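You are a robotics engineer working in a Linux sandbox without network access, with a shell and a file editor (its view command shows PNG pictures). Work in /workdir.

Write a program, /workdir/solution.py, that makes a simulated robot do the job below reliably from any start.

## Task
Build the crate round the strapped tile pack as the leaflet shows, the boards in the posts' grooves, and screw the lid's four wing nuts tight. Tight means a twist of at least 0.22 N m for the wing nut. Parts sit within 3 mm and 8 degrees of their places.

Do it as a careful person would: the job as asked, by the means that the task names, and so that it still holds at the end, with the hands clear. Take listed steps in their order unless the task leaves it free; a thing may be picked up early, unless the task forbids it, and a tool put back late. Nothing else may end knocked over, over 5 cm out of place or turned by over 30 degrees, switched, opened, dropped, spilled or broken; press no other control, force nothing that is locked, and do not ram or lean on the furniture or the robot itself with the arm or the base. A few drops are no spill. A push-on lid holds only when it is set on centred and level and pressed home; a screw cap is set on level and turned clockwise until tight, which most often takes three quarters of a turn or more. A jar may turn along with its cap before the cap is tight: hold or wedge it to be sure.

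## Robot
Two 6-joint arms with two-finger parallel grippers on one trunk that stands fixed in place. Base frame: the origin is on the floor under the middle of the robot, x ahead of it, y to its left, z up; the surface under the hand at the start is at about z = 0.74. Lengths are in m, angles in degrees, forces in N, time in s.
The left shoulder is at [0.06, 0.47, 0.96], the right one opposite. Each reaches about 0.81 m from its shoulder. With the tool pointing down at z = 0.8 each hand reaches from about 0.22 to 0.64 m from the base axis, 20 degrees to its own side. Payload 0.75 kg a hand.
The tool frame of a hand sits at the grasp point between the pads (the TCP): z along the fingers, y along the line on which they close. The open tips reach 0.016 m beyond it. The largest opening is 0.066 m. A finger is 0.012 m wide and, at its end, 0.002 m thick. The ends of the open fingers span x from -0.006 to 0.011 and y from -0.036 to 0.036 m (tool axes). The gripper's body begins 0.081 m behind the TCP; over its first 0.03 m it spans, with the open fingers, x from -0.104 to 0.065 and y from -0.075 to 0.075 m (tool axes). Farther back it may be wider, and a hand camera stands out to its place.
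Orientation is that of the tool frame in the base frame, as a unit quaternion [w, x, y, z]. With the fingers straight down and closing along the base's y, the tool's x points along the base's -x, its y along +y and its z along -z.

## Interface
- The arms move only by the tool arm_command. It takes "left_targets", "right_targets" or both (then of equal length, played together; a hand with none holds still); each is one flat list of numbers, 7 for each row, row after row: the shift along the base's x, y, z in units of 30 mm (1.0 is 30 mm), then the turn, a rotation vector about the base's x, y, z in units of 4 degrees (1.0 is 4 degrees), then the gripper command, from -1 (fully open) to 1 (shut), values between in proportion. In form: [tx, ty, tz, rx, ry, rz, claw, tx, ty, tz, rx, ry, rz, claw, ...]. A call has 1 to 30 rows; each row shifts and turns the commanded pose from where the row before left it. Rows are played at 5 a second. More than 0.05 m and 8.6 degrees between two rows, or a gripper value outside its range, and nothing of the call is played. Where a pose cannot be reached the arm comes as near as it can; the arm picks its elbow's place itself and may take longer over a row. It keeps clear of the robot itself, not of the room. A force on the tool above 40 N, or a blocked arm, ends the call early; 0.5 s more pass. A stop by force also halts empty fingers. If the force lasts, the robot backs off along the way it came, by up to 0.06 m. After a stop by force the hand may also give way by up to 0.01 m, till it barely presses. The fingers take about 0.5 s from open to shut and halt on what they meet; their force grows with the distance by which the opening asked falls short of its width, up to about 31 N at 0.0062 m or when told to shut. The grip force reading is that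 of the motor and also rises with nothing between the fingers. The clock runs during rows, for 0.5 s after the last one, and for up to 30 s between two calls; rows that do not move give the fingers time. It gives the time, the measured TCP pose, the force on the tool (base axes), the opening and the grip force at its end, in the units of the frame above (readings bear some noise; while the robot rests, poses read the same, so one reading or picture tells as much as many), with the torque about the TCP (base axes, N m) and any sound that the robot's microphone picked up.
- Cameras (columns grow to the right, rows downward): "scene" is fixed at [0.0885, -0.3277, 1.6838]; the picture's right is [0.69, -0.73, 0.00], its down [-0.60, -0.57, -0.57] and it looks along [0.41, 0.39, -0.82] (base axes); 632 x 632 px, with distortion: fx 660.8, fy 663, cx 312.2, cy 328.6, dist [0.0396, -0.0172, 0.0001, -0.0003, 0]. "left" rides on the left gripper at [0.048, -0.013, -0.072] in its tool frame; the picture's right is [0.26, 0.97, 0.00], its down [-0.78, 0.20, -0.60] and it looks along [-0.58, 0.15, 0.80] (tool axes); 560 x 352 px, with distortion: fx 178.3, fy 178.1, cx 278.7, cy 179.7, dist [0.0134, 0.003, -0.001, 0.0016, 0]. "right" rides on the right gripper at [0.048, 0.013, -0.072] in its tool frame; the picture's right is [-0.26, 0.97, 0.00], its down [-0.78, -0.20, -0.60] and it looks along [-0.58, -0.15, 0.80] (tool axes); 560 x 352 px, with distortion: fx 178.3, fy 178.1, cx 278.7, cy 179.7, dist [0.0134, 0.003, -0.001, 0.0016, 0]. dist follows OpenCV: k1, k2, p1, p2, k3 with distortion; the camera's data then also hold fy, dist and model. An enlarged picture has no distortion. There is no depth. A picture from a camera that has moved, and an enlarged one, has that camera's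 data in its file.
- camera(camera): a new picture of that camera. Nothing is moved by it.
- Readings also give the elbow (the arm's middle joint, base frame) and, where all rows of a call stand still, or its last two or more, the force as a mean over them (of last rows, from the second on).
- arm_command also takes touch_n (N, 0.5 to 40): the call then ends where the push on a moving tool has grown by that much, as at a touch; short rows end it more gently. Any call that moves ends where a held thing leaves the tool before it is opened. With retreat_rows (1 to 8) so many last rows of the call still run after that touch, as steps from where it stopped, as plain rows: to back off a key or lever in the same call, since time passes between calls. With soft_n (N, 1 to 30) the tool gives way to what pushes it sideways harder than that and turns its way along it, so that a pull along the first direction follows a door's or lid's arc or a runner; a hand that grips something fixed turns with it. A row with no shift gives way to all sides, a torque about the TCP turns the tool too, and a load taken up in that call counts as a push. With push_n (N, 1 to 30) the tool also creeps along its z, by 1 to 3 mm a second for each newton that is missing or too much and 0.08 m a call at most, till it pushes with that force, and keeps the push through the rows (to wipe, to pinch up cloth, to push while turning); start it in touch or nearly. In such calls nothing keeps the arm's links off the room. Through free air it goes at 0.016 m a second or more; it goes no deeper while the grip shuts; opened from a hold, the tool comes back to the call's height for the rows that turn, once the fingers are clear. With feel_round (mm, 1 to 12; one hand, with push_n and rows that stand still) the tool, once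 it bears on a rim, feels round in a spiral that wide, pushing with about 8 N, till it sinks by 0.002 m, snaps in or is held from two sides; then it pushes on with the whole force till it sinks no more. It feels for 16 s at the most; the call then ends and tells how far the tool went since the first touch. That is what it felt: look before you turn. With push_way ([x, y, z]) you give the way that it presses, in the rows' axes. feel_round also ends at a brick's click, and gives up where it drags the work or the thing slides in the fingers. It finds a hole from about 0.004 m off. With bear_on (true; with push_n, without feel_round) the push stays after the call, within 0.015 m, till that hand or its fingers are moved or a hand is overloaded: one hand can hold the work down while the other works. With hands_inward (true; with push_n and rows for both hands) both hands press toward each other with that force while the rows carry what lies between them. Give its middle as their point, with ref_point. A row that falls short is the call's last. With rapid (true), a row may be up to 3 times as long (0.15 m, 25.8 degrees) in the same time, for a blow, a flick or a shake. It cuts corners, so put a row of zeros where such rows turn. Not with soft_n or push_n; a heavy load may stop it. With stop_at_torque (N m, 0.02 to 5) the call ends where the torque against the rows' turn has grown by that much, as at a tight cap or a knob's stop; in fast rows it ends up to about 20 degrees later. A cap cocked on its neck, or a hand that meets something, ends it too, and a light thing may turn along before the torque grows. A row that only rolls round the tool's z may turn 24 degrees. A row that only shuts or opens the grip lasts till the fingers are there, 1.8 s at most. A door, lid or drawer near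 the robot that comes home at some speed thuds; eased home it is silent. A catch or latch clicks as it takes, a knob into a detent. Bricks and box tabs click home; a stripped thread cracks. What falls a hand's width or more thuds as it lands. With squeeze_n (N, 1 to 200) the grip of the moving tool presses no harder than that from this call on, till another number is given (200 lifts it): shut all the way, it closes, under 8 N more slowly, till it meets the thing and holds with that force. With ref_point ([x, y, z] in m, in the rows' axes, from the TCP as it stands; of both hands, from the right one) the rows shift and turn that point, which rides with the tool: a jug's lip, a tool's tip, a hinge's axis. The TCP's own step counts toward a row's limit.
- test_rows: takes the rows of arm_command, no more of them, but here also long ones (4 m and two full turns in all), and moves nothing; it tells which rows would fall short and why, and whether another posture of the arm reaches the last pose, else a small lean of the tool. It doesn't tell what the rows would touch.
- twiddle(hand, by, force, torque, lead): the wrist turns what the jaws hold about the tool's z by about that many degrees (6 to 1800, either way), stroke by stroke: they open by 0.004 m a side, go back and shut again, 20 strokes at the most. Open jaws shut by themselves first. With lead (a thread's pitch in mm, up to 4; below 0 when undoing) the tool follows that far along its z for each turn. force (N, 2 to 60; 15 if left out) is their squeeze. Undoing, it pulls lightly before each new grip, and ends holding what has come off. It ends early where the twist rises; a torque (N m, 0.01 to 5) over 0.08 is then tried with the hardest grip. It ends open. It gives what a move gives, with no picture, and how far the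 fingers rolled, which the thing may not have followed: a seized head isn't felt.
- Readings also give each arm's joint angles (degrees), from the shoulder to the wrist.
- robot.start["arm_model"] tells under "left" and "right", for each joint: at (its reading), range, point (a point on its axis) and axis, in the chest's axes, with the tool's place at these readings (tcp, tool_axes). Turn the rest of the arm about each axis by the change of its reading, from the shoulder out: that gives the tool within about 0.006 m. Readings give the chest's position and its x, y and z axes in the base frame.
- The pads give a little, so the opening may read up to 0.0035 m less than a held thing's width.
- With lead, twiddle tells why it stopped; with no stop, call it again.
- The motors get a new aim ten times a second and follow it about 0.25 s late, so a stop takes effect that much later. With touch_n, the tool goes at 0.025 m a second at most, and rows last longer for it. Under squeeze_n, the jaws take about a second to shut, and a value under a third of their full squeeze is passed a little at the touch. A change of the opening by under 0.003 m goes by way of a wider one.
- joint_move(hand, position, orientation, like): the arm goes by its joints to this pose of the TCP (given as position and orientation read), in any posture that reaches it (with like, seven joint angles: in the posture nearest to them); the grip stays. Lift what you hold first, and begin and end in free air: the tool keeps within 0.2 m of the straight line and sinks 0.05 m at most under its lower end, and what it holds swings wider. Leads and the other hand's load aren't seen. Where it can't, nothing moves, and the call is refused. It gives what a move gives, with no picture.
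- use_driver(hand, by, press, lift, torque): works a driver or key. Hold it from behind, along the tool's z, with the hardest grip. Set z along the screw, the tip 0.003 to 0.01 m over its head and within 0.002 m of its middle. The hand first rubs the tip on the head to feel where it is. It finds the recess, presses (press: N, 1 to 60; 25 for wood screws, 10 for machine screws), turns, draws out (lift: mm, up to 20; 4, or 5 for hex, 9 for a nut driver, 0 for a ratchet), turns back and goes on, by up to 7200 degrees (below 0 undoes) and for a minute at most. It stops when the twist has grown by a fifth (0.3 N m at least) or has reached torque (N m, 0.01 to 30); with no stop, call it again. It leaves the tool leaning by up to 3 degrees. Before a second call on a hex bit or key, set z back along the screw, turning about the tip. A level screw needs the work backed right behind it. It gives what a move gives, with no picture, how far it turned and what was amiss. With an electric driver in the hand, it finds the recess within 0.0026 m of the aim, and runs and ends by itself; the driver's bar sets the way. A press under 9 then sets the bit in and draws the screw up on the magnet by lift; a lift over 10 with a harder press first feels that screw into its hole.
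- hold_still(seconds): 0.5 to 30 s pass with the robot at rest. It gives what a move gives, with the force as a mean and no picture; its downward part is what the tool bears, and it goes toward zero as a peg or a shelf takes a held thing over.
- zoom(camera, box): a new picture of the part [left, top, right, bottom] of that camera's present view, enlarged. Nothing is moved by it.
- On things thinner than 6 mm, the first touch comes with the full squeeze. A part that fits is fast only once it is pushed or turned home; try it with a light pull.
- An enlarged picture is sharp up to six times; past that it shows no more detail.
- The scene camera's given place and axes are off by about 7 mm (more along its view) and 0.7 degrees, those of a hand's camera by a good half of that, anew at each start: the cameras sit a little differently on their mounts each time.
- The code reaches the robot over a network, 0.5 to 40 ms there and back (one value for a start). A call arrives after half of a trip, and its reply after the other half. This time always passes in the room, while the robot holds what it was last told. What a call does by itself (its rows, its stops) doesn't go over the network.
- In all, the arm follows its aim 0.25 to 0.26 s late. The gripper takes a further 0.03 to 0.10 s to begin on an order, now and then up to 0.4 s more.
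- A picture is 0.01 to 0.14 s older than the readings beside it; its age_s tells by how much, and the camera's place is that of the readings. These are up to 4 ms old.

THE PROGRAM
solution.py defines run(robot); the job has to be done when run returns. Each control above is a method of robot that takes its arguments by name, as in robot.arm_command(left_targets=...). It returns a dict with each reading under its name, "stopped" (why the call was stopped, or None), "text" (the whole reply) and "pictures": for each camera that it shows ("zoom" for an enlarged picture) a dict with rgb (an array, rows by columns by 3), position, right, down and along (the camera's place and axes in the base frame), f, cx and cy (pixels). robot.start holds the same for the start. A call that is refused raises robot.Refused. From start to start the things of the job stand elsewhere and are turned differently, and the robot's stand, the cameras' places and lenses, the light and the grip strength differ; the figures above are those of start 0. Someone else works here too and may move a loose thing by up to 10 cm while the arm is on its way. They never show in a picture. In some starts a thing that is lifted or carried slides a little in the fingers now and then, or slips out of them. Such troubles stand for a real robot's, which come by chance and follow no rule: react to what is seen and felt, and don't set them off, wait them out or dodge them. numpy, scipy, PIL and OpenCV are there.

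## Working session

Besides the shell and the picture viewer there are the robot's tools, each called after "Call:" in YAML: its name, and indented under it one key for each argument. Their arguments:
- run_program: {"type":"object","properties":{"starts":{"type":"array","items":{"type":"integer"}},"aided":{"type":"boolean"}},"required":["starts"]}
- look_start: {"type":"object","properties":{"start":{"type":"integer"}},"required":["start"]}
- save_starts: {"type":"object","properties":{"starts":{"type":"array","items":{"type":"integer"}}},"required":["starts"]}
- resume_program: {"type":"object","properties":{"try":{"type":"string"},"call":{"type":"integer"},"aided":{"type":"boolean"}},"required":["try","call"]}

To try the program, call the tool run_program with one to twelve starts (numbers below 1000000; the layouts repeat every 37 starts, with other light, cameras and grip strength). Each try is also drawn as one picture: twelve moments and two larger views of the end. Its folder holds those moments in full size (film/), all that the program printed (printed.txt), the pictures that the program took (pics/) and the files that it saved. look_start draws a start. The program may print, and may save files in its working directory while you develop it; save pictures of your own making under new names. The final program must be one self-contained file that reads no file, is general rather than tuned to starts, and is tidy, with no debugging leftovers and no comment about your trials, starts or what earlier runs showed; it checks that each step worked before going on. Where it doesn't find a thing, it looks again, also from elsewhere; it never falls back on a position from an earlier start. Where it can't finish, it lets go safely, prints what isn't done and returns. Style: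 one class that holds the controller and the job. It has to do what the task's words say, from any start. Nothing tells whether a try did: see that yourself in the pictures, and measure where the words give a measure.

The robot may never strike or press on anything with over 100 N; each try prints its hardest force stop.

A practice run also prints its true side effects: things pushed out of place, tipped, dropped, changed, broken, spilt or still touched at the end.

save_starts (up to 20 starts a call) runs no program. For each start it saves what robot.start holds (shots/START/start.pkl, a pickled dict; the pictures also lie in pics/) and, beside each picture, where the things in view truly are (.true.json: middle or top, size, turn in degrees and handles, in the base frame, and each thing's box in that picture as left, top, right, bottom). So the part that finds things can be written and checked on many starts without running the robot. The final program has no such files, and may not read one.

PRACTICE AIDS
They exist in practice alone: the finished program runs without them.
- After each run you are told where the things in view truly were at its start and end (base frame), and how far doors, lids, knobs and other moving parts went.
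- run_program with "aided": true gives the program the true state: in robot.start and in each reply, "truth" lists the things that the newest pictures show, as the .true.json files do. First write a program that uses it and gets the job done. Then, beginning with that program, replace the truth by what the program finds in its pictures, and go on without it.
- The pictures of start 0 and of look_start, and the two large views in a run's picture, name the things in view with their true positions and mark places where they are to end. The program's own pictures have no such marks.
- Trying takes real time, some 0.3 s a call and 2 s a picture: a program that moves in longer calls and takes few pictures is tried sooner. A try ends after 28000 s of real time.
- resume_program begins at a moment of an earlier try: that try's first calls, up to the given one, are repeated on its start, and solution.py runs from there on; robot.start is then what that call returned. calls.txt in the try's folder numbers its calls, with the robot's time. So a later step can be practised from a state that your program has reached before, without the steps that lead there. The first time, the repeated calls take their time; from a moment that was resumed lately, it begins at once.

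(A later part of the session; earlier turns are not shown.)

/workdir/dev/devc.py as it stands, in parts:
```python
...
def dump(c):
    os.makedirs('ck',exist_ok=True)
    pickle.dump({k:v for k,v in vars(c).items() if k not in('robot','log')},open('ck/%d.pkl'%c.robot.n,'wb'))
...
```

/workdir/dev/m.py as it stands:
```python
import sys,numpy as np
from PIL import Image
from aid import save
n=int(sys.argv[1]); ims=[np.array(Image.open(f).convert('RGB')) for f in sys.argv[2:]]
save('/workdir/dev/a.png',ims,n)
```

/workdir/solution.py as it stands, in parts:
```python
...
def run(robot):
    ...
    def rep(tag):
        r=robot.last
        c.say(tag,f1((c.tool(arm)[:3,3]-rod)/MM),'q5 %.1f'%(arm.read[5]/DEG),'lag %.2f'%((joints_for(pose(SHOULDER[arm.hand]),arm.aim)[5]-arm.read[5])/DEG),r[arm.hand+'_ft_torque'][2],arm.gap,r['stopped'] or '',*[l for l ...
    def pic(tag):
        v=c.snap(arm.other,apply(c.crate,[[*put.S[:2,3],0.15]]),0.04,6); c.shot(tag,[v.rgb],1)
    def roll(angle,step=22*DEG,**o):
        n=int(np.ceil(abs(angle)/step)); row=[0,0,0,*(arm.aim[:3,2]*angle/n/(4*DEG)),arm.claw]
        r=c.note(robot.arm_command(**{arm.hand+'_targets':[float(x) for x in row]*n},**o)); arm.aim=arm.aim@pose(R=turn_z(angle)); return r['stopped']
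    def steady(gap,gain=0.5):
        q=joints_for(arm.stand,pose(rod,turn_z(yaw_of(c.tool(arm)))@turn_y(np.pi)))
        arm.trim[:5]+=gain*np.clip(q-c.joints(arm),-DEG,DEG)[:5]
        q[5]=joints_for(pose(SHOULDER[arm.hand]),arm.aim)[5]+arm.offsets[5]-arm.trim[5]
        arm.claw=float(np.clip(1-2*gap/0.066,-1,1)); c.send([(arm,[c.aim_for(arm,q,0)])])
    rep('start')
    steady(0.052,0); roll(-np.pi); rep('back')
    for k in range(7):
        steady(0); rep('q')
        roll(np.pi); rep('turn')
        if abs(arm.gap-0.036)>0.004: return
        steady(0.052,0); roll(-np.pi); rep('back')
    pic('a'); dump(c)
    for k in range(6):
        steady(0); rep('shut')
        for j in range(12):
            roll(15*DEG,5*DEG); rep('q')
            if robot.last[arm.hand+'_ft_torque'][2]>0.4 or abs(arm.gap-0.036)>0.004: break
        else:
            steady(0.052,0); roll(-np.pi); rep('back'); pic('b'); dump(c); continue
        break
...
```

Call:
resume_program:
  try: "026_start10"
  call: 838

```text
start 10: the program ran to its end; ended at 1139 s after 90 calls; force stops 0; side effects: cr nut0 is still touched; picture: runs/029_start10/film.png
truly, at the start (base frame, m): crate base middle [0.288, -0.018, 0.815], turned 84.0 degrees; strapped tile pack middle [0.513, 0.381, 0.79], turned 6.0 degrees; grooved post middle [0.309, 0.151, 0.792], turned -102.0 degrees; grooved post middle [0.337, 0.266, 0.792], turned -144.0 degrees; grooved post middle [0.558, 0.097, 0.792], turned -120.0 degrees; grooved post middle [0.255, 0.135, 0.792], turned 94.0 degrees; long side board middle [0.424, 0.242, 0.774], turned -70.0 degrees; long side board middle [0.462, 0.256, 0.774], turned -70.0 degrees; long side board middle [0.499, 0.269, 0.774], turned -70.0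 degrees; long side board middle [0.537, 0.282, 0.774], turned -70.0 degrees; short side board middle [0.361, -0.321, 0.774], turned 12.0 degrees; short side board middle [0.352, -0.282, 0.774], turned 12.0 degrees; short side board middle [0.344, -0.243, 0.774], turned 12.0 degrees; short side board middle [0.335, -0.204, 0.774], turned 12.0 degrees; crate lid middle [0.476, -0.036, 0.756], turned 92.0 degrees; wing nut middle [0.483, -0.3, 0.75], turned 30.0 degrees
truly, at the end (base frame, m): crate base middle [0.288, -0.015, 0.815], turned 85.0 degrees; grooved post middle [0.348, 0.055, 0.82], turned 178.0 degrees; grooved post middle [0.24, 0.064, 0.82], turned -94.0 degrees; grooved post middle [0.228, -0.085, 0.82], turned -1.0 degrees; long side board middle [0.234, -0.01, 0.794], turned 85.0 degrees; short side board middle [0.294, 0.06, 0.846], turned 174.0 degrees; short side board middle [0.294, 0.059, 0.794], turned 174.0 degrees; crate lid middle [0.289, -0.016, 0.888], turned 85.0 degrees; wing nut middle [0.337, -0.094, 0.89], turned 80.0 degrees; wing nut middle [0.322, -0.378, 0.75], turned -171.0 degrees; wing nut middle [0.658, -0.359, 0.75], turned 165.0 degrees; wing nut middle [0.617, -0.462, 0.75], turned 55.0 degrees; board holder middle [0.348, -0.263, 0.751], turned 12.0 degrees; board holder middle [0.48, 0.262, 0.751], turned -70.0 degrees; leaflet middle [0.713, 0.006, 0.873], turned -91.0 degrees
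838 1021s start [-0.2 -1.4  2.2] q5 147.4 lag 0.87 0.02 0.0368 
840 1024s back [ 1.4 -1.3  6. ] q5 -31.2 lag -0.50 -0.07 0.052 
842 1028s turn [ 1.  -0.7  5.3] q5 147.1 lag 1.20 0.0 0.0369 
844 1031s back [1.  0.5 3.3] q5 -31.2 lag -0.53 -0.08 0.0519 
846 1035s turn [ 1.3 -1.5  2.9] q5 147.0 lag 1.27 0.07 0.0368 
848 1038s back [ 0.1 -0.1  2.2] q5 -31.1 lag -0.64 -0.02 0.052 
850 1042s turn [ 0.8 -1.2  1.3] q5 146.8 lag 1.52 0.09 0.0368 
852 1045s back [-0.6  0.3  1. ] q5 -31.4 lag -0.30 0.06 0.0519 
854 1048s turn [ 1.3 -1.6  0.3] q5 147.0 lag 1.25 0.09 0.0368 
856 1052s back [0.2 0.2 0.1] q5 -31.4 lag -0.33 -0.02 0.0517 
858 1055s turn [ 0.8 -1.1 -0.8] q5 147.0 lag 1.25 0.06 0.0368 
860 1058s back [ 0.5  0.1 -0.9] q5 -31.1 lag -0.66 -0.03 0.0519 
862 1062s turn [ 0.3 -1.5 -1.6] q5 146.9 lag 1.42 0.04 0.0367 
864 1065s back [ 0.3 -0.2 -1.8] q5 -31.3 lag -0.43 0.03 0.0517 
866 1068s turn [-0.  -1.4 -2.3] q5 147.0 lag 1.25 0.1 0.037 
868 1072s back [-0.4 -0.9 -2.4] q5 -31.3 lag -0.44 -0.05 0.0519 
870 1073s shut [-0.2 -0.6 -2.6] q5 -31.7 lag 0.00 -0.09 0.0368 
884 1090s back [-0.9 -0.7 -2.6] q5 -31.5 lag -0.23 0.0 0.0517 
886 1091s shut [-0.9 -0.6 -2.6] q5 -31.9 lag 0.15 -0.03 0.0368 
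900 1108s back [-0.1 -0.5 -2.5] q5 -31.2 lag -0.55 0.01 0.0518 
902 1110s shut [-0.1 -0.4 -2.5] q5 -31.7 lag 0.03 -0.01 0.037 
916 1126s back [-1.1  0.2 -2.7] q5 -31.1 lag -0.63 0.04 0.0517 
918 1128s shut [-1.  -0.3 -2.6] q5 -31.6 lag -0.15 -0.07 0.0365
```

```bash
cd /workdir; tail -32 runs/029_start10/log.txt | cut -c1-200
```

```text
892 1098s q [ 0.  -1.4 -2.8] q5 57.6 lag 0.66 0.1 0.0368 
893 1099s q [ 0.  -1.5 -2.9] q5 72.5 lag 0.76 0.1 0.0368 
894 1100s q [ 0.2 -1.6 -2.8] q5 87.6 lag 0.71 0.07 0.0368 
895 1102s q [ 0.2 -1.7 -2.9] q5 102.6 lag 0.65 0.08 0.0368 
896 1103s q [ 0.1 -1.8 -2.9] q5 117.4 lag 0.92 0.12 0.0368 
897 1104s q [-0.1 -1.9 -2.9] q5 132.4 lag 0.87 0.12 0.0368 
898 1105s q [-0.3 -1.8 -3. ] q5 147.4 lag 0.87 0.12 0.0368 
900 1108s back [-0.1 -0.5 -2.5] q5 -31.2 lag -0.55 0.01 0.0518 
902 1110s shut [-0.1 -0.4 -2.5] q5 -31.7 lag 0.03 -0.01 0.037 
903 1111s q [ 0.  -0.5 -2.5] q5 -17.2 lag 0.53 0.13 0.037 
904 1112s q [ 0.1 -0.5 -2.5] q5 -2.0 lag 0.31 0.06 0.037 
905 1113s q [ 0.2 -0.6 -2.6] q5 12.6 lag 0.69 0.12 0.037 
906 1114s q [ 0.3 -0.7 -2.6] q5 27.5 lag 0.76 0.1 0.037 
907 1115s q [ 0.3 -0.8 -2.6] q5 42.6 lag 0.67 0.09 0.037 
908 1116s q [ 0.3 -0.9 -2.7] q5 57.6 lag 0.73 0.15 0.037 
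909 1118s q [ 0.3 -1.  -2.8] q5 72.6 lag 0.65 0.14 0.037 
910 1119s q [ 0.3 -1.1 -2.8] q5 87.5 lag 0.76 0.09 0.037 
911 1120s q [ 0.2 -1.1 -2.9] q5 102.4 lag 0.88 0.12 0.037 
912 1121s q [ 0.1 -1.2 -2.9] q5 117.5 lag 0.78 0.12 0.037 
913 1122s q [-0.  -1.3 -3. ] q5 132.6 lag 0.66 0.09 0.037 
914 1123s q [-0.2 -1.2 -3. ] q5 147.6 lag 0.70 0.08 0.037 
916 1126s back [-1.1  0.2 -2.7] q5 -31.1 lag -0.63 0.04 0.0517 
918 1128s shut [-1.  -0.3 -2.6] q5 -31.6 lag -0.15 -0.07 0.0365 
919 1129s q [-1.1 -0.6 -2.7] q5 -17.4 lag 0.68 0.1 0.0365 
920 1130s q [-1.1 -0.8 -2.7] q5 -2.2 lag 0.45 0.07 0.0365 
921 1131s q [-0.9 -1.  -2.8] q5 13.0 lag 0.31 0.05 0.0365 
922 1132s q [-0.7 -1.2 -2.7] q5 27.6 lag 0.65 0.05 0.0365 
923 1134s q [-0.6 -1.3 -2.7] q5 43.0 lag 0.29 0.02 0.0365 
924 1135s q [-0.3 -1.4 -2.6] q5 57.2 lag 1.05 0.16 0.0365 
925 1136s q [-0.3 -1.6 -2.7] q5 71.6 lag 1.65 0.31 0.0365 
926 1137s q [ 2.7 -3.7 -2.9] q5 87.4 lag 0.89 0.15 0.0359 
927 1139s q [ 3.3 -4.7 -2.5] q5 103.4 lag -0.13 0.01 0.0234 
```

```bash
cd /workdir; ls runs/029_start10/ck; echo /workdir/runs/029_start10/ck/917.pkl > dev/resume.txt
python3 - <<'E'
s=open('solution.py').read()
s=s[:s.index("    rep('start')")]+'''    rep('start')
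    roll(-70*DEG); steady(0.026); rep('half'); pic('a')
    roll(90*DEG); rep('fast'); pic('b')
    for j in range(22):
        roll(6*DEG,3*DEG); rep('step')
        if j%4==3: pic('c')
    dump(c)
'''
open('solution.py','w').write(s)
E
```

```text
869.pkl
885.pkl
901.pkl
917.pkl
928.pkl
```

Call:
resume_program:
  try: "029_start10"
  call: 917

```text
start 10: the program ran to its end; ended at 1152 s after 32 calls; force stops 0; side effects: cr nut0 is still touched; picture: runs/030_start10/film.png
truly, at the start (base frame, m): crate base middle [0.288, -0.018, 0.815], turned 84.0 degrees; strapped tile pack middle [0.513, 0.381, 0.79], turned 6.0 degrees; grooved post middle [0.309, 0.151, 0.792], turned -102.0 degrees; grooved post middle [0.337, 0.266, 0.792], turned -144.0 degrees; grooved post middle [0.558, 0.097, 0.792], turned -120.0 degrees; grooved post middle [0.255, 0.135, 0.792], turned 94.0 degrees; long side board middle [0.424, 0.242, 0.774], turned -70.0 degrees; long side board middle [0.462, 0.256, 0.774], turned -70.0 degrees; long side board middle [0.499, 0.269, 0.774], turned -70.0 degrees; long side board middle [0.537, 0.282, 0.774], turned -70.0 degrees; short side board middle [0.361, -0.321, 0.774], turned 12.0 degrees; short side board middle [0.352, -0.282, 0.774], turned 12.0 degrees; short side board middle [0.344, -0.243, 0.774], turned 12.0 degrees; short side board middle [0.335, -0.204, 0.774], turned 12.0 degrees; crate lid middle [0.476, -0.036, 0.756], turned 92.0 degrees; wing nut middle [0.483, -0.3, 0.75], turned 30.0 degrees
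truly, at the end (base frame, m): crate base middle [0.369, -0.007, 0.815], turned 28.0 degrees; grooved post middle [0.461, -0.019, 0.82], turned 121.0 degrees; grooved post middle [0.41, 0.077, 0.82], turned -150.0 degrees; long side board middle [0.343, 0.042, 0.846], turned 28.0 degrees; long side board middle [0.343, 0.041, 0.794], turned 28.0 degrees; crate lid middle [0.369, -0.008, 0.888], turned 28.0 degrees; wing nut middle [0.329, -0.091, 0.89], turned -5.0 degrees; wing nut middle [0.322, -0.378, 0.75], turned -171.0 degrees; wing nut middle [0.658, -0.359, 0.75], turned 165.0 degrees; wing nut middle [0.617, -0.462, 0.75], turned 55.0 degrees; board holder middle [0.348, -0.263, 0.751], turned 12.0 degrees; board holder middle [0.48, 0.262, 0.751], turned -70.0 degrees; leaflet middle [0.713, 0.006, 0.873], turned -91.0 degrees
917 1127s start [-1.1  0.2 -2.7] q5 -31.1 lag -0.63 -0.02 0.0517 
919 1129s half [-1.1 -0.7 -2.3] q5 -101.6 lag -0.11 -0.06 0.0257 
921 1131s fast [-0.4 -0.4 -1.7] q5 -12.7 lag 0.94 0.01 0.0262 
923 1132s step [ 0.6 -0.8 -1.5] q5 -6.1 lag 0.39 0.03 0.0262 
924 1133s step [ 1.2 -0.5 -1.4] q5 -0.4 lag 0.72 0.08 0.0261 
925 1134s step [ 1.3 -0.6 -1.3] q5 5.5 lag 0.74 0.14 0.0262 
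926 1134s step [ 1.4 -0.7 -1.3] q5 11.6 lag 0.65 0.11 0.026 
928 1135s step [ 1.2 -0.9 -1.2] q5 17.1 lag 1.20 0.23 0.0261 
929 1136s step [ 1.4 -1.  -1.2] q5 22.9 lag 1.35 0.27 0.0265 
930 1137s step [ 1.2 -1.  -1.2] q5 29.0 lag 1.32 0.33 0.0267 
931 1138s step [ 1.3 -1.  -1.2] q5 34.3 lag 2.00 0.43 0.027 
933 1139s step [ 1.2 -1.1 -1.2] q5 40.0 lag 2.26 0.56 0.0271 
934 1140s step [ 0.7 -1.3 -1. ] q5 45.4 lag 2.87 0.72 0.0276 
935 1141s step [ 0.7 -1.3 -1. ] q5 51.0 lag 3.31 0.76 0.0281 
936 1142s step [-1.6  0.1 -1. ] q5 56.6 lag 3.66 0.91 0.0284 
938 1144s step [-3.2  0.9 -1.2] q5 64.0 lag 2.32 0.55 0.0286 
939 1145s step [-4.1  1.5 -1.1] q5 69.8 lag 2.45 0.59 0.0286 
940 1146s step [-4.6  1.9 -0.8] q5 76.2 lag 2.10 0.61 0.0283 
941 1147s step [-5.   2.4 -0.8] q5 81.2 lag 3.04 0.83 0.0283 
943 1148s step [-5.2  2.8 -0.8] q5 88.1 lag 2.15 0.54 0.0283 
944 1148s step [-5.5  3.  -0.5] q5 93.8 lag 2.49 0.66 0.0282 
945 1149s step [-5.4  3.  -0.5] q5 99.6 lag 2.72 0.6 0.0282 
946 1150s step [-5.3  3.4 -0.3] q5 105.2 lag 3.07 0.77 0.0281 
948 1151s step [-5.3  3.3 -0.3] q5 111.8 lag 2.52 0.67 0.0281 
949 1152s step [-5.   3.6 -0.3] q5 117.7 lag 2.58 0.74 0.0282
```

```bash
cd /workdir; python3 dev/m.py 3 runs/030_start10/dbg/*
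```

```text
(no output)
```

View /workdir/dev/a.png

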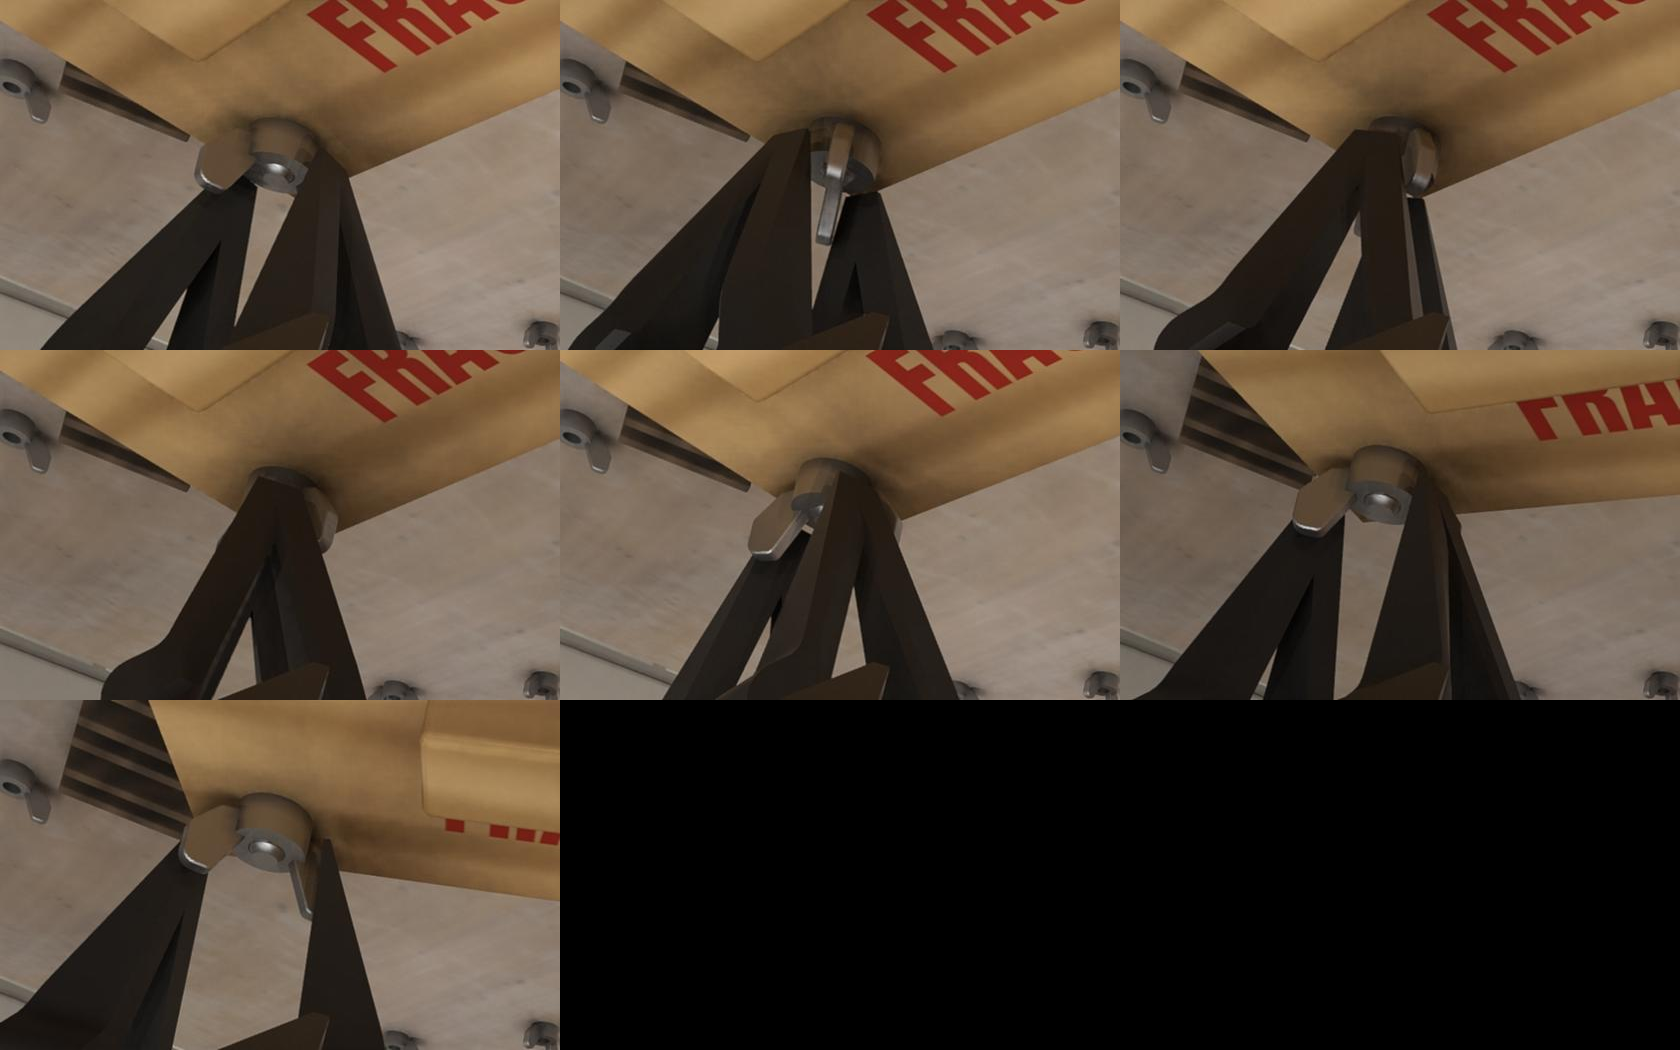

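View /workdir/dev/lay0.png

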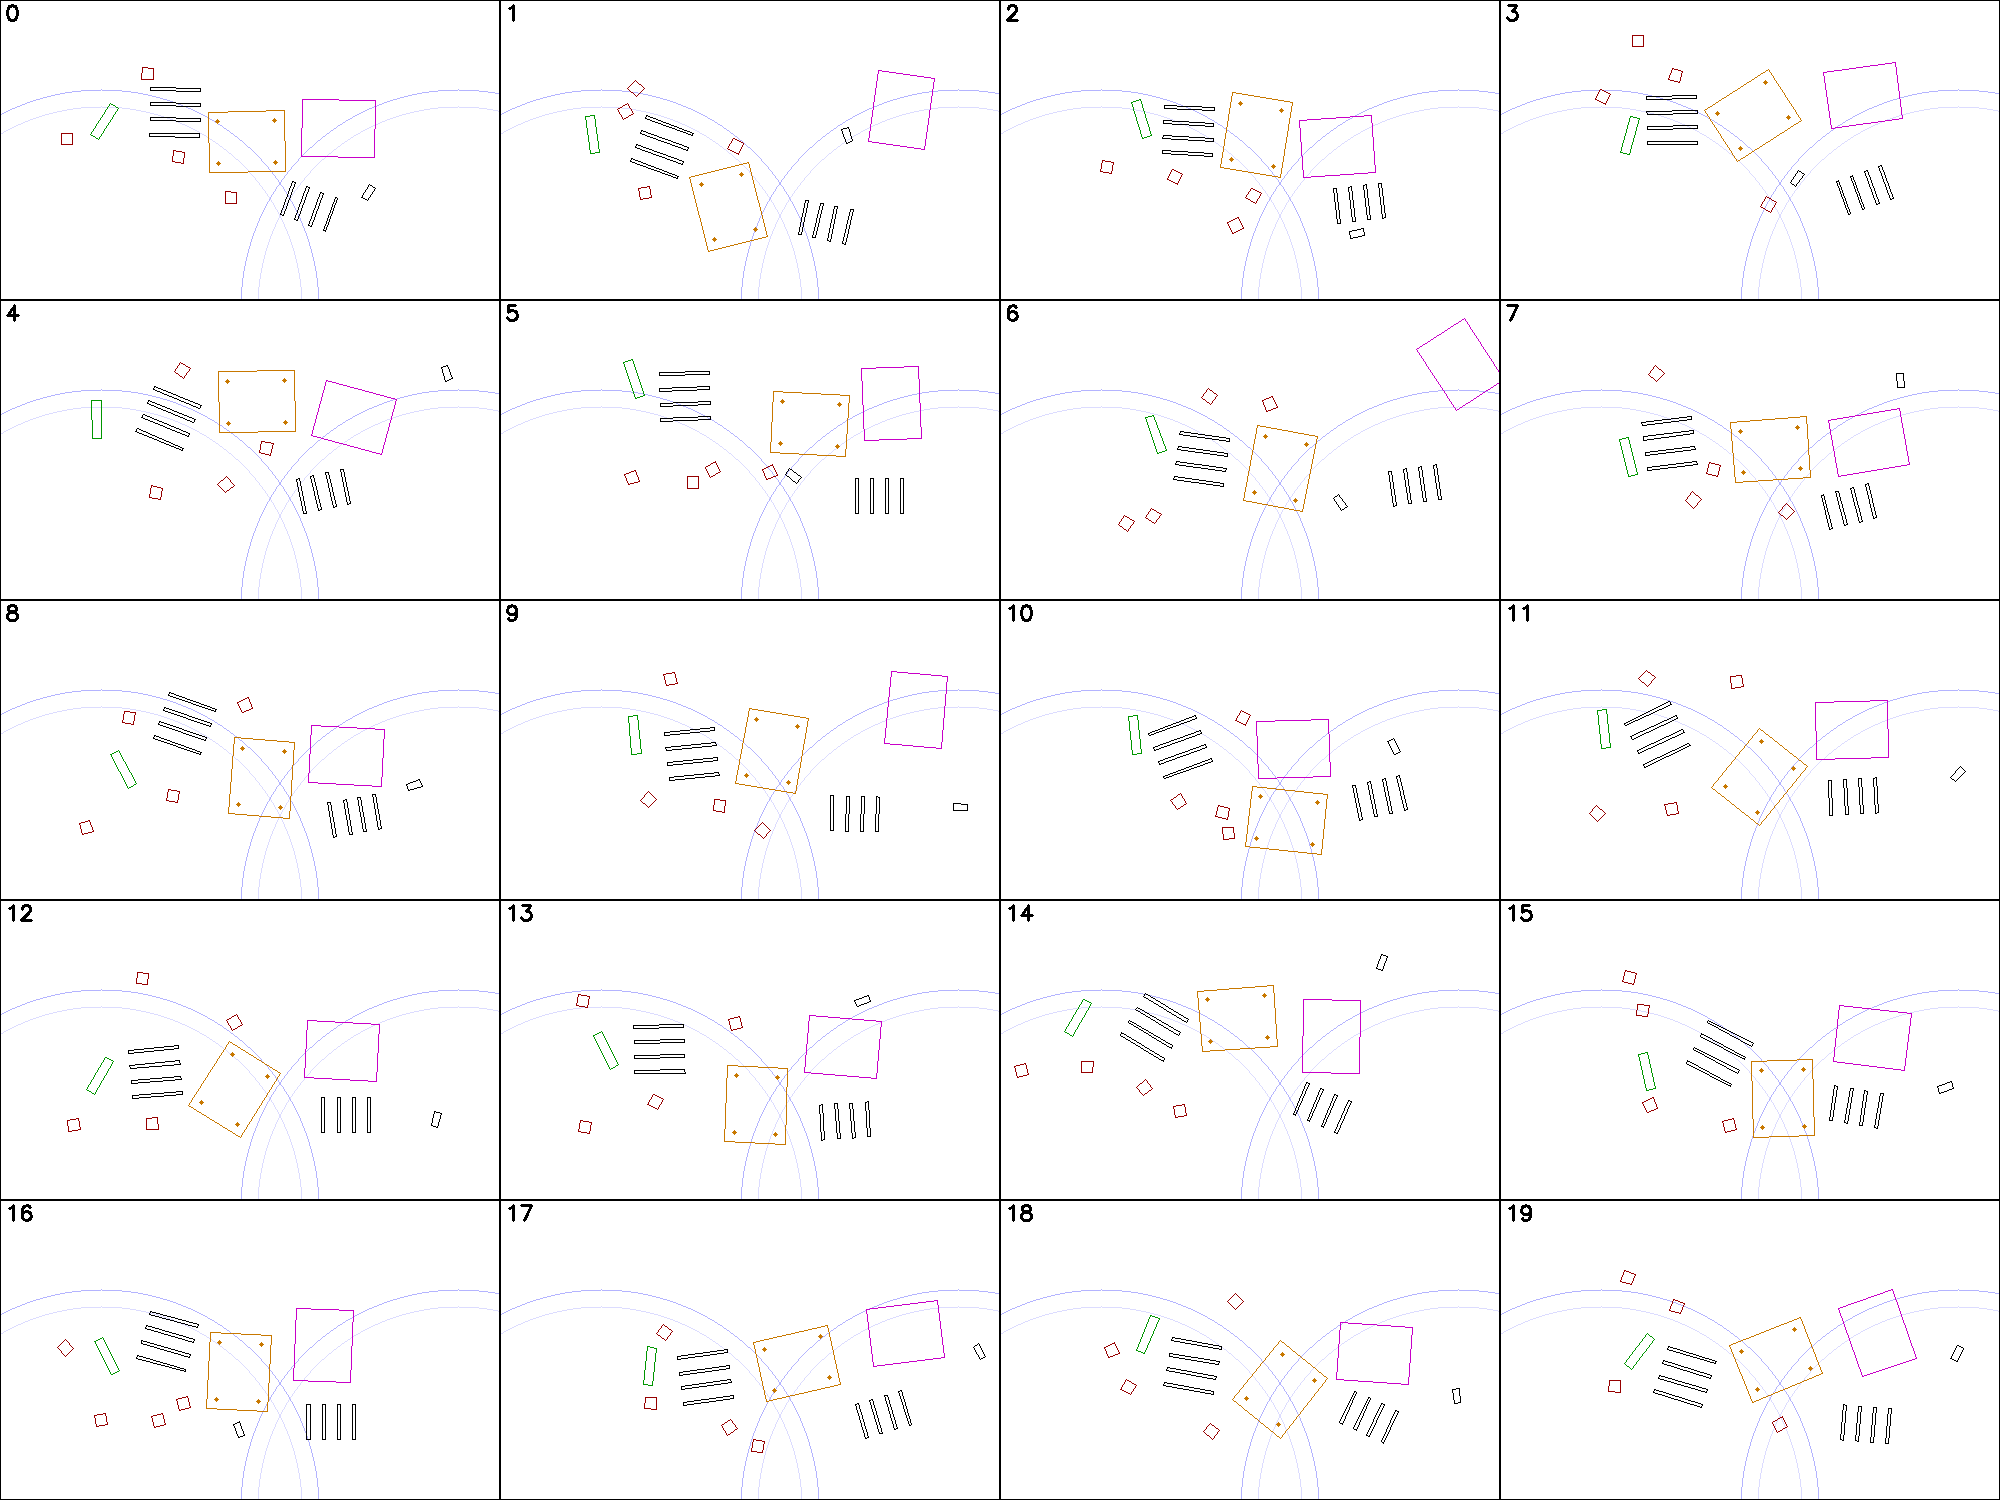

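View /workdir/dev/lay1.png

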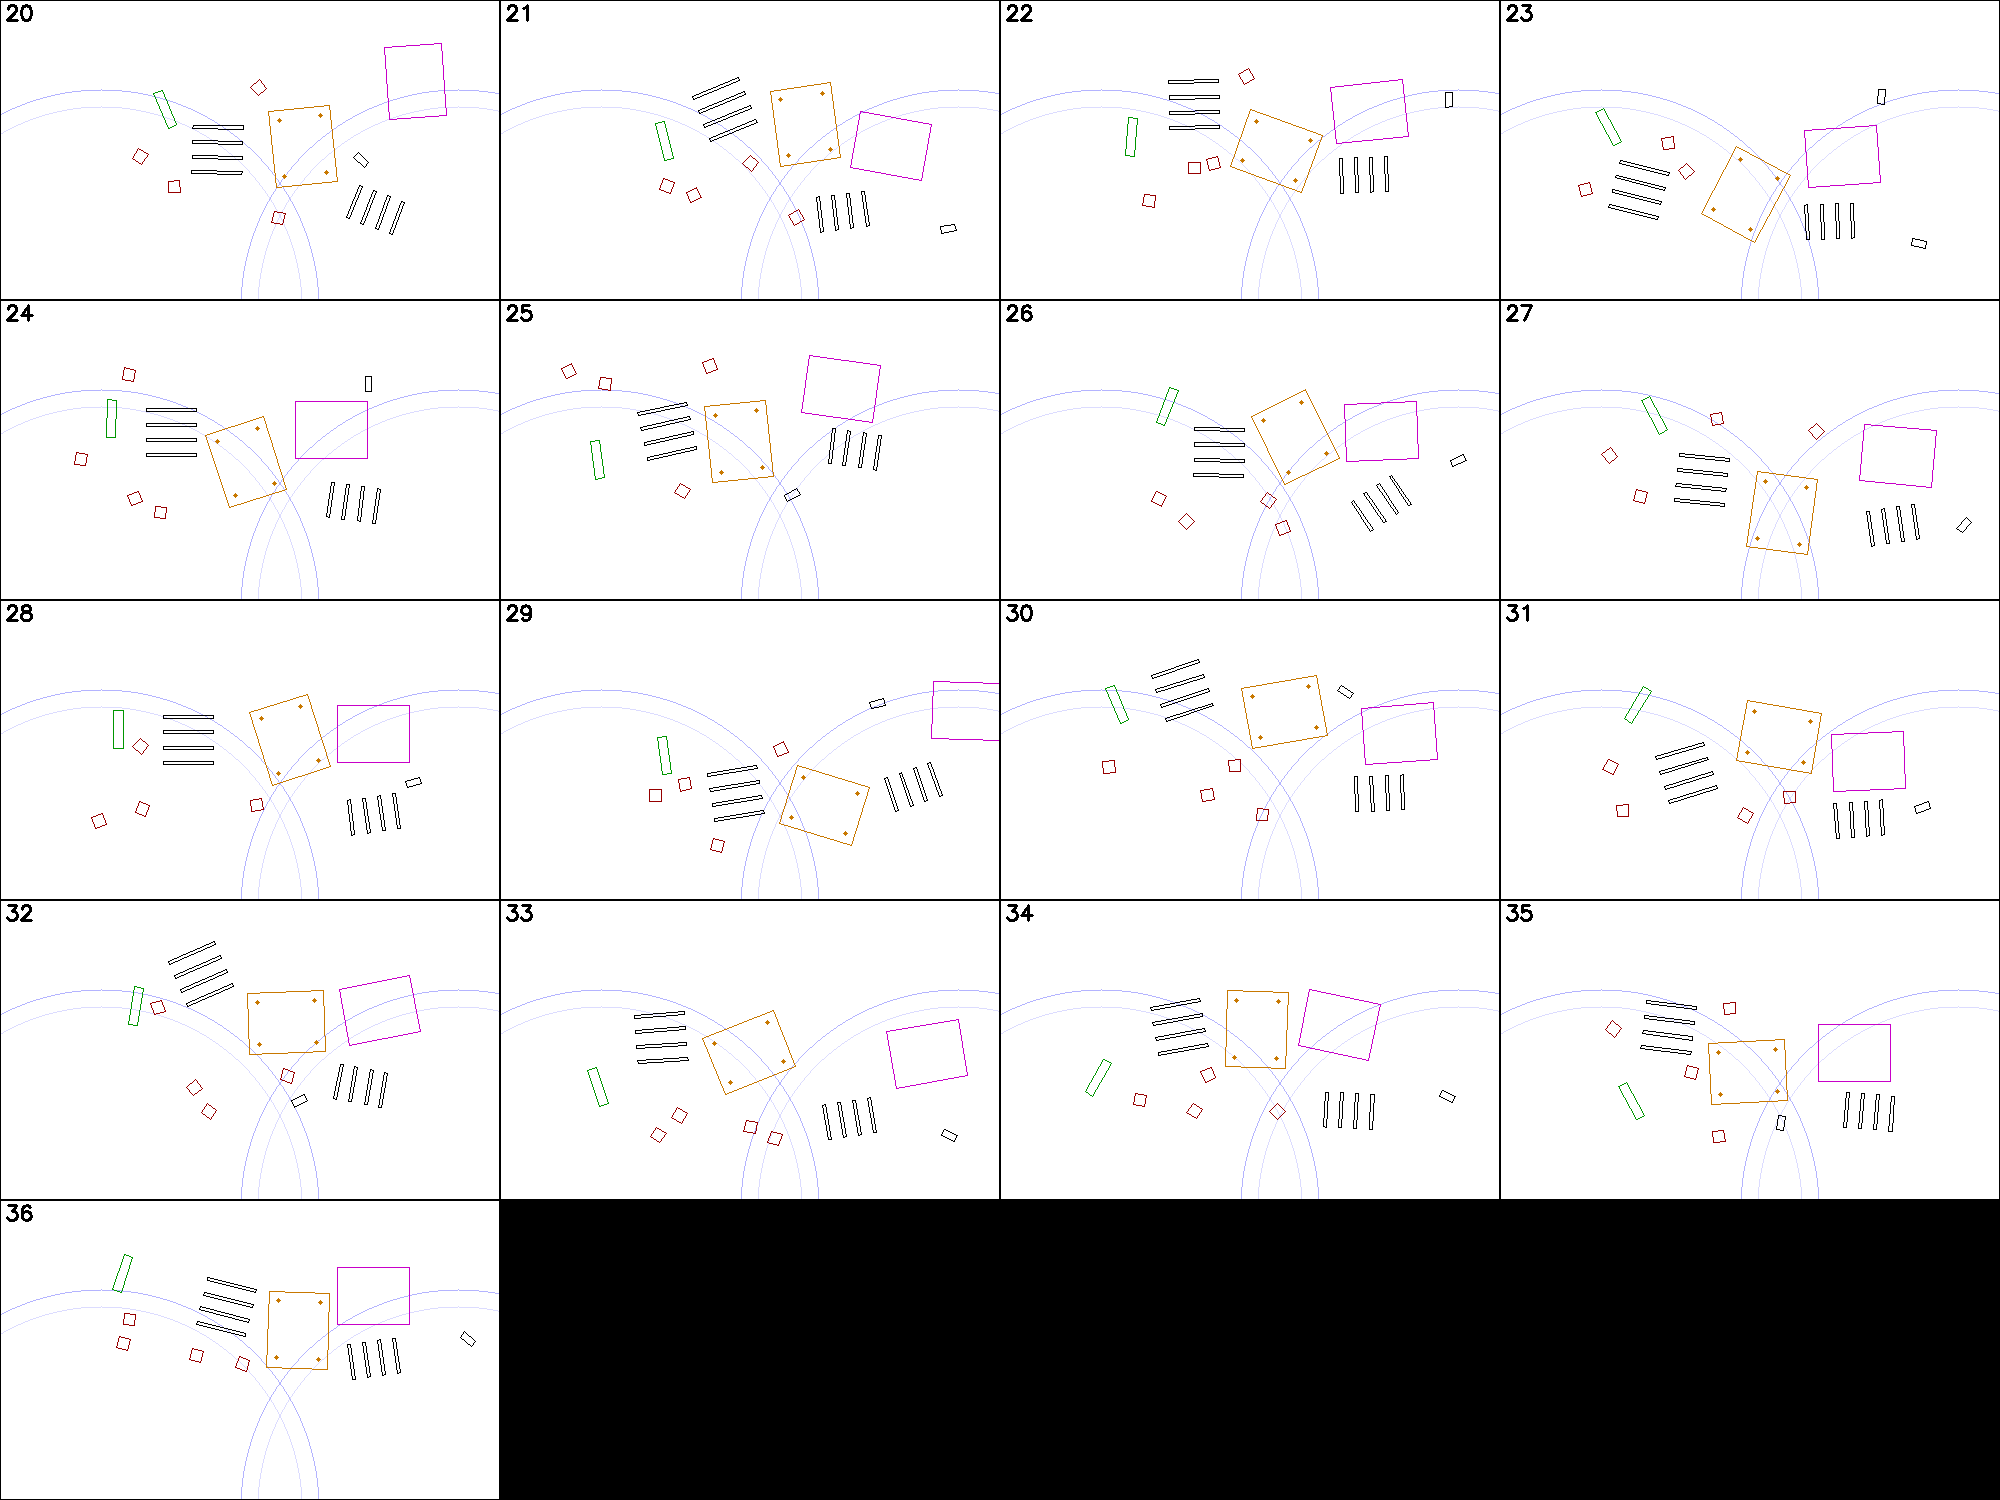

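```bash
cd /workdir; cat dev/lay.py | head -40; cat dev/exp.py | head -60
```

```text
import json,glob,numpy as np,cv2,pickle
from kin import *
def layout(s):
    th=[]
    for f in sorted(glob.glob(f'/workdir/shots/{s}/pics/*.true.json')):
        for t in json.load(open(f))['things']:
            if not any(u['name']==t['name'] and np.hypot(*(np.array(u['centre'])-t['centre'])[:2])<0.004 for u in th): th.append(t)
    return th
if __name__=='__main__':
    from vis import save
    ims=[]
    S=380
    for s in range(37):
        im=np.full((300,500,3),255,np.uint8)
        P=lambda p:(int(260-p[1]*S+20),int(330-p[0]*S))
        for h in SH:
            cv2.circle(im,P(SH[h]),int(0.575*S),(180,180,255),1); cv2.circle(im,P(SH[h]),int(0.53*S),(220,220,255),1)
        for t in layout(s):
            c=np.array(t['centre']); R=rz(D(t['yaw'])); a,b=t['size'][:2]
            pts=np.array([P(c+R@[i*a/2,j*b/2,0]) for i,j in[(1,1),(1,-1),(-1,-1),(-1,1)]])
            col={'crate base':(200,120,0),'strapped tile pack':(0,150,0),'grooved post':(150,0,0),'crate lid':(200,0,200)}.get(t['name'],(0,0,0))
            cv2.polylines(im,[pts],True,col,1)
            if t['name']=='crate base':
                for i in(-1,1):
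                    for j in(-1,1): cv2.circle(im,P(c+R@[i*.075,j*.055,0]),2,col,-1)
        cv2.putText(im,str(s),(5,20),0,0.7,(0,0,0),2); cv2.rectangle(im,(0,0),(499,299),(0,0,0))
        ims.append(im)
    save('lay0.png',ims[:20],4); save('lay1.png',ims[20:],4)
from aid import *
NAMES={'crate base':'base','strapped tile pack':'pack','grooved post':'post','long side board':'long board','short side board':'short board','crate lid':'lid','wing nut':'nut'}
def report(c,truth):
    for t in truth:
        k=NAMES[t['name']]; T=tpose(t); c2=[p.T for p in c.loose if p.kind==k] if k!='base' else [c.crate]
        if not c2: print(k,'NONE'); continue
        P=min(c2,key=lambda P:apart(P,T)[0]); e=(P-T)[:2,3]/MM; a=wrapped(yaw_of(P)-yaw_of(T),KINDS[k].period)/DEG
        if np.hypot(*e)>9 or abs(a)>3 or k=='base': print(k,'err',e,'%.1f'%a)
    print('missing',{k:c.missing(k) for k in HOLDS if c.missing(k)},'fixtures',len(c.fixtures),'least',{k:round(float(min([p.score for p in c.loose if p.kind==k],default=0)),2) for k in HOLDS})
```

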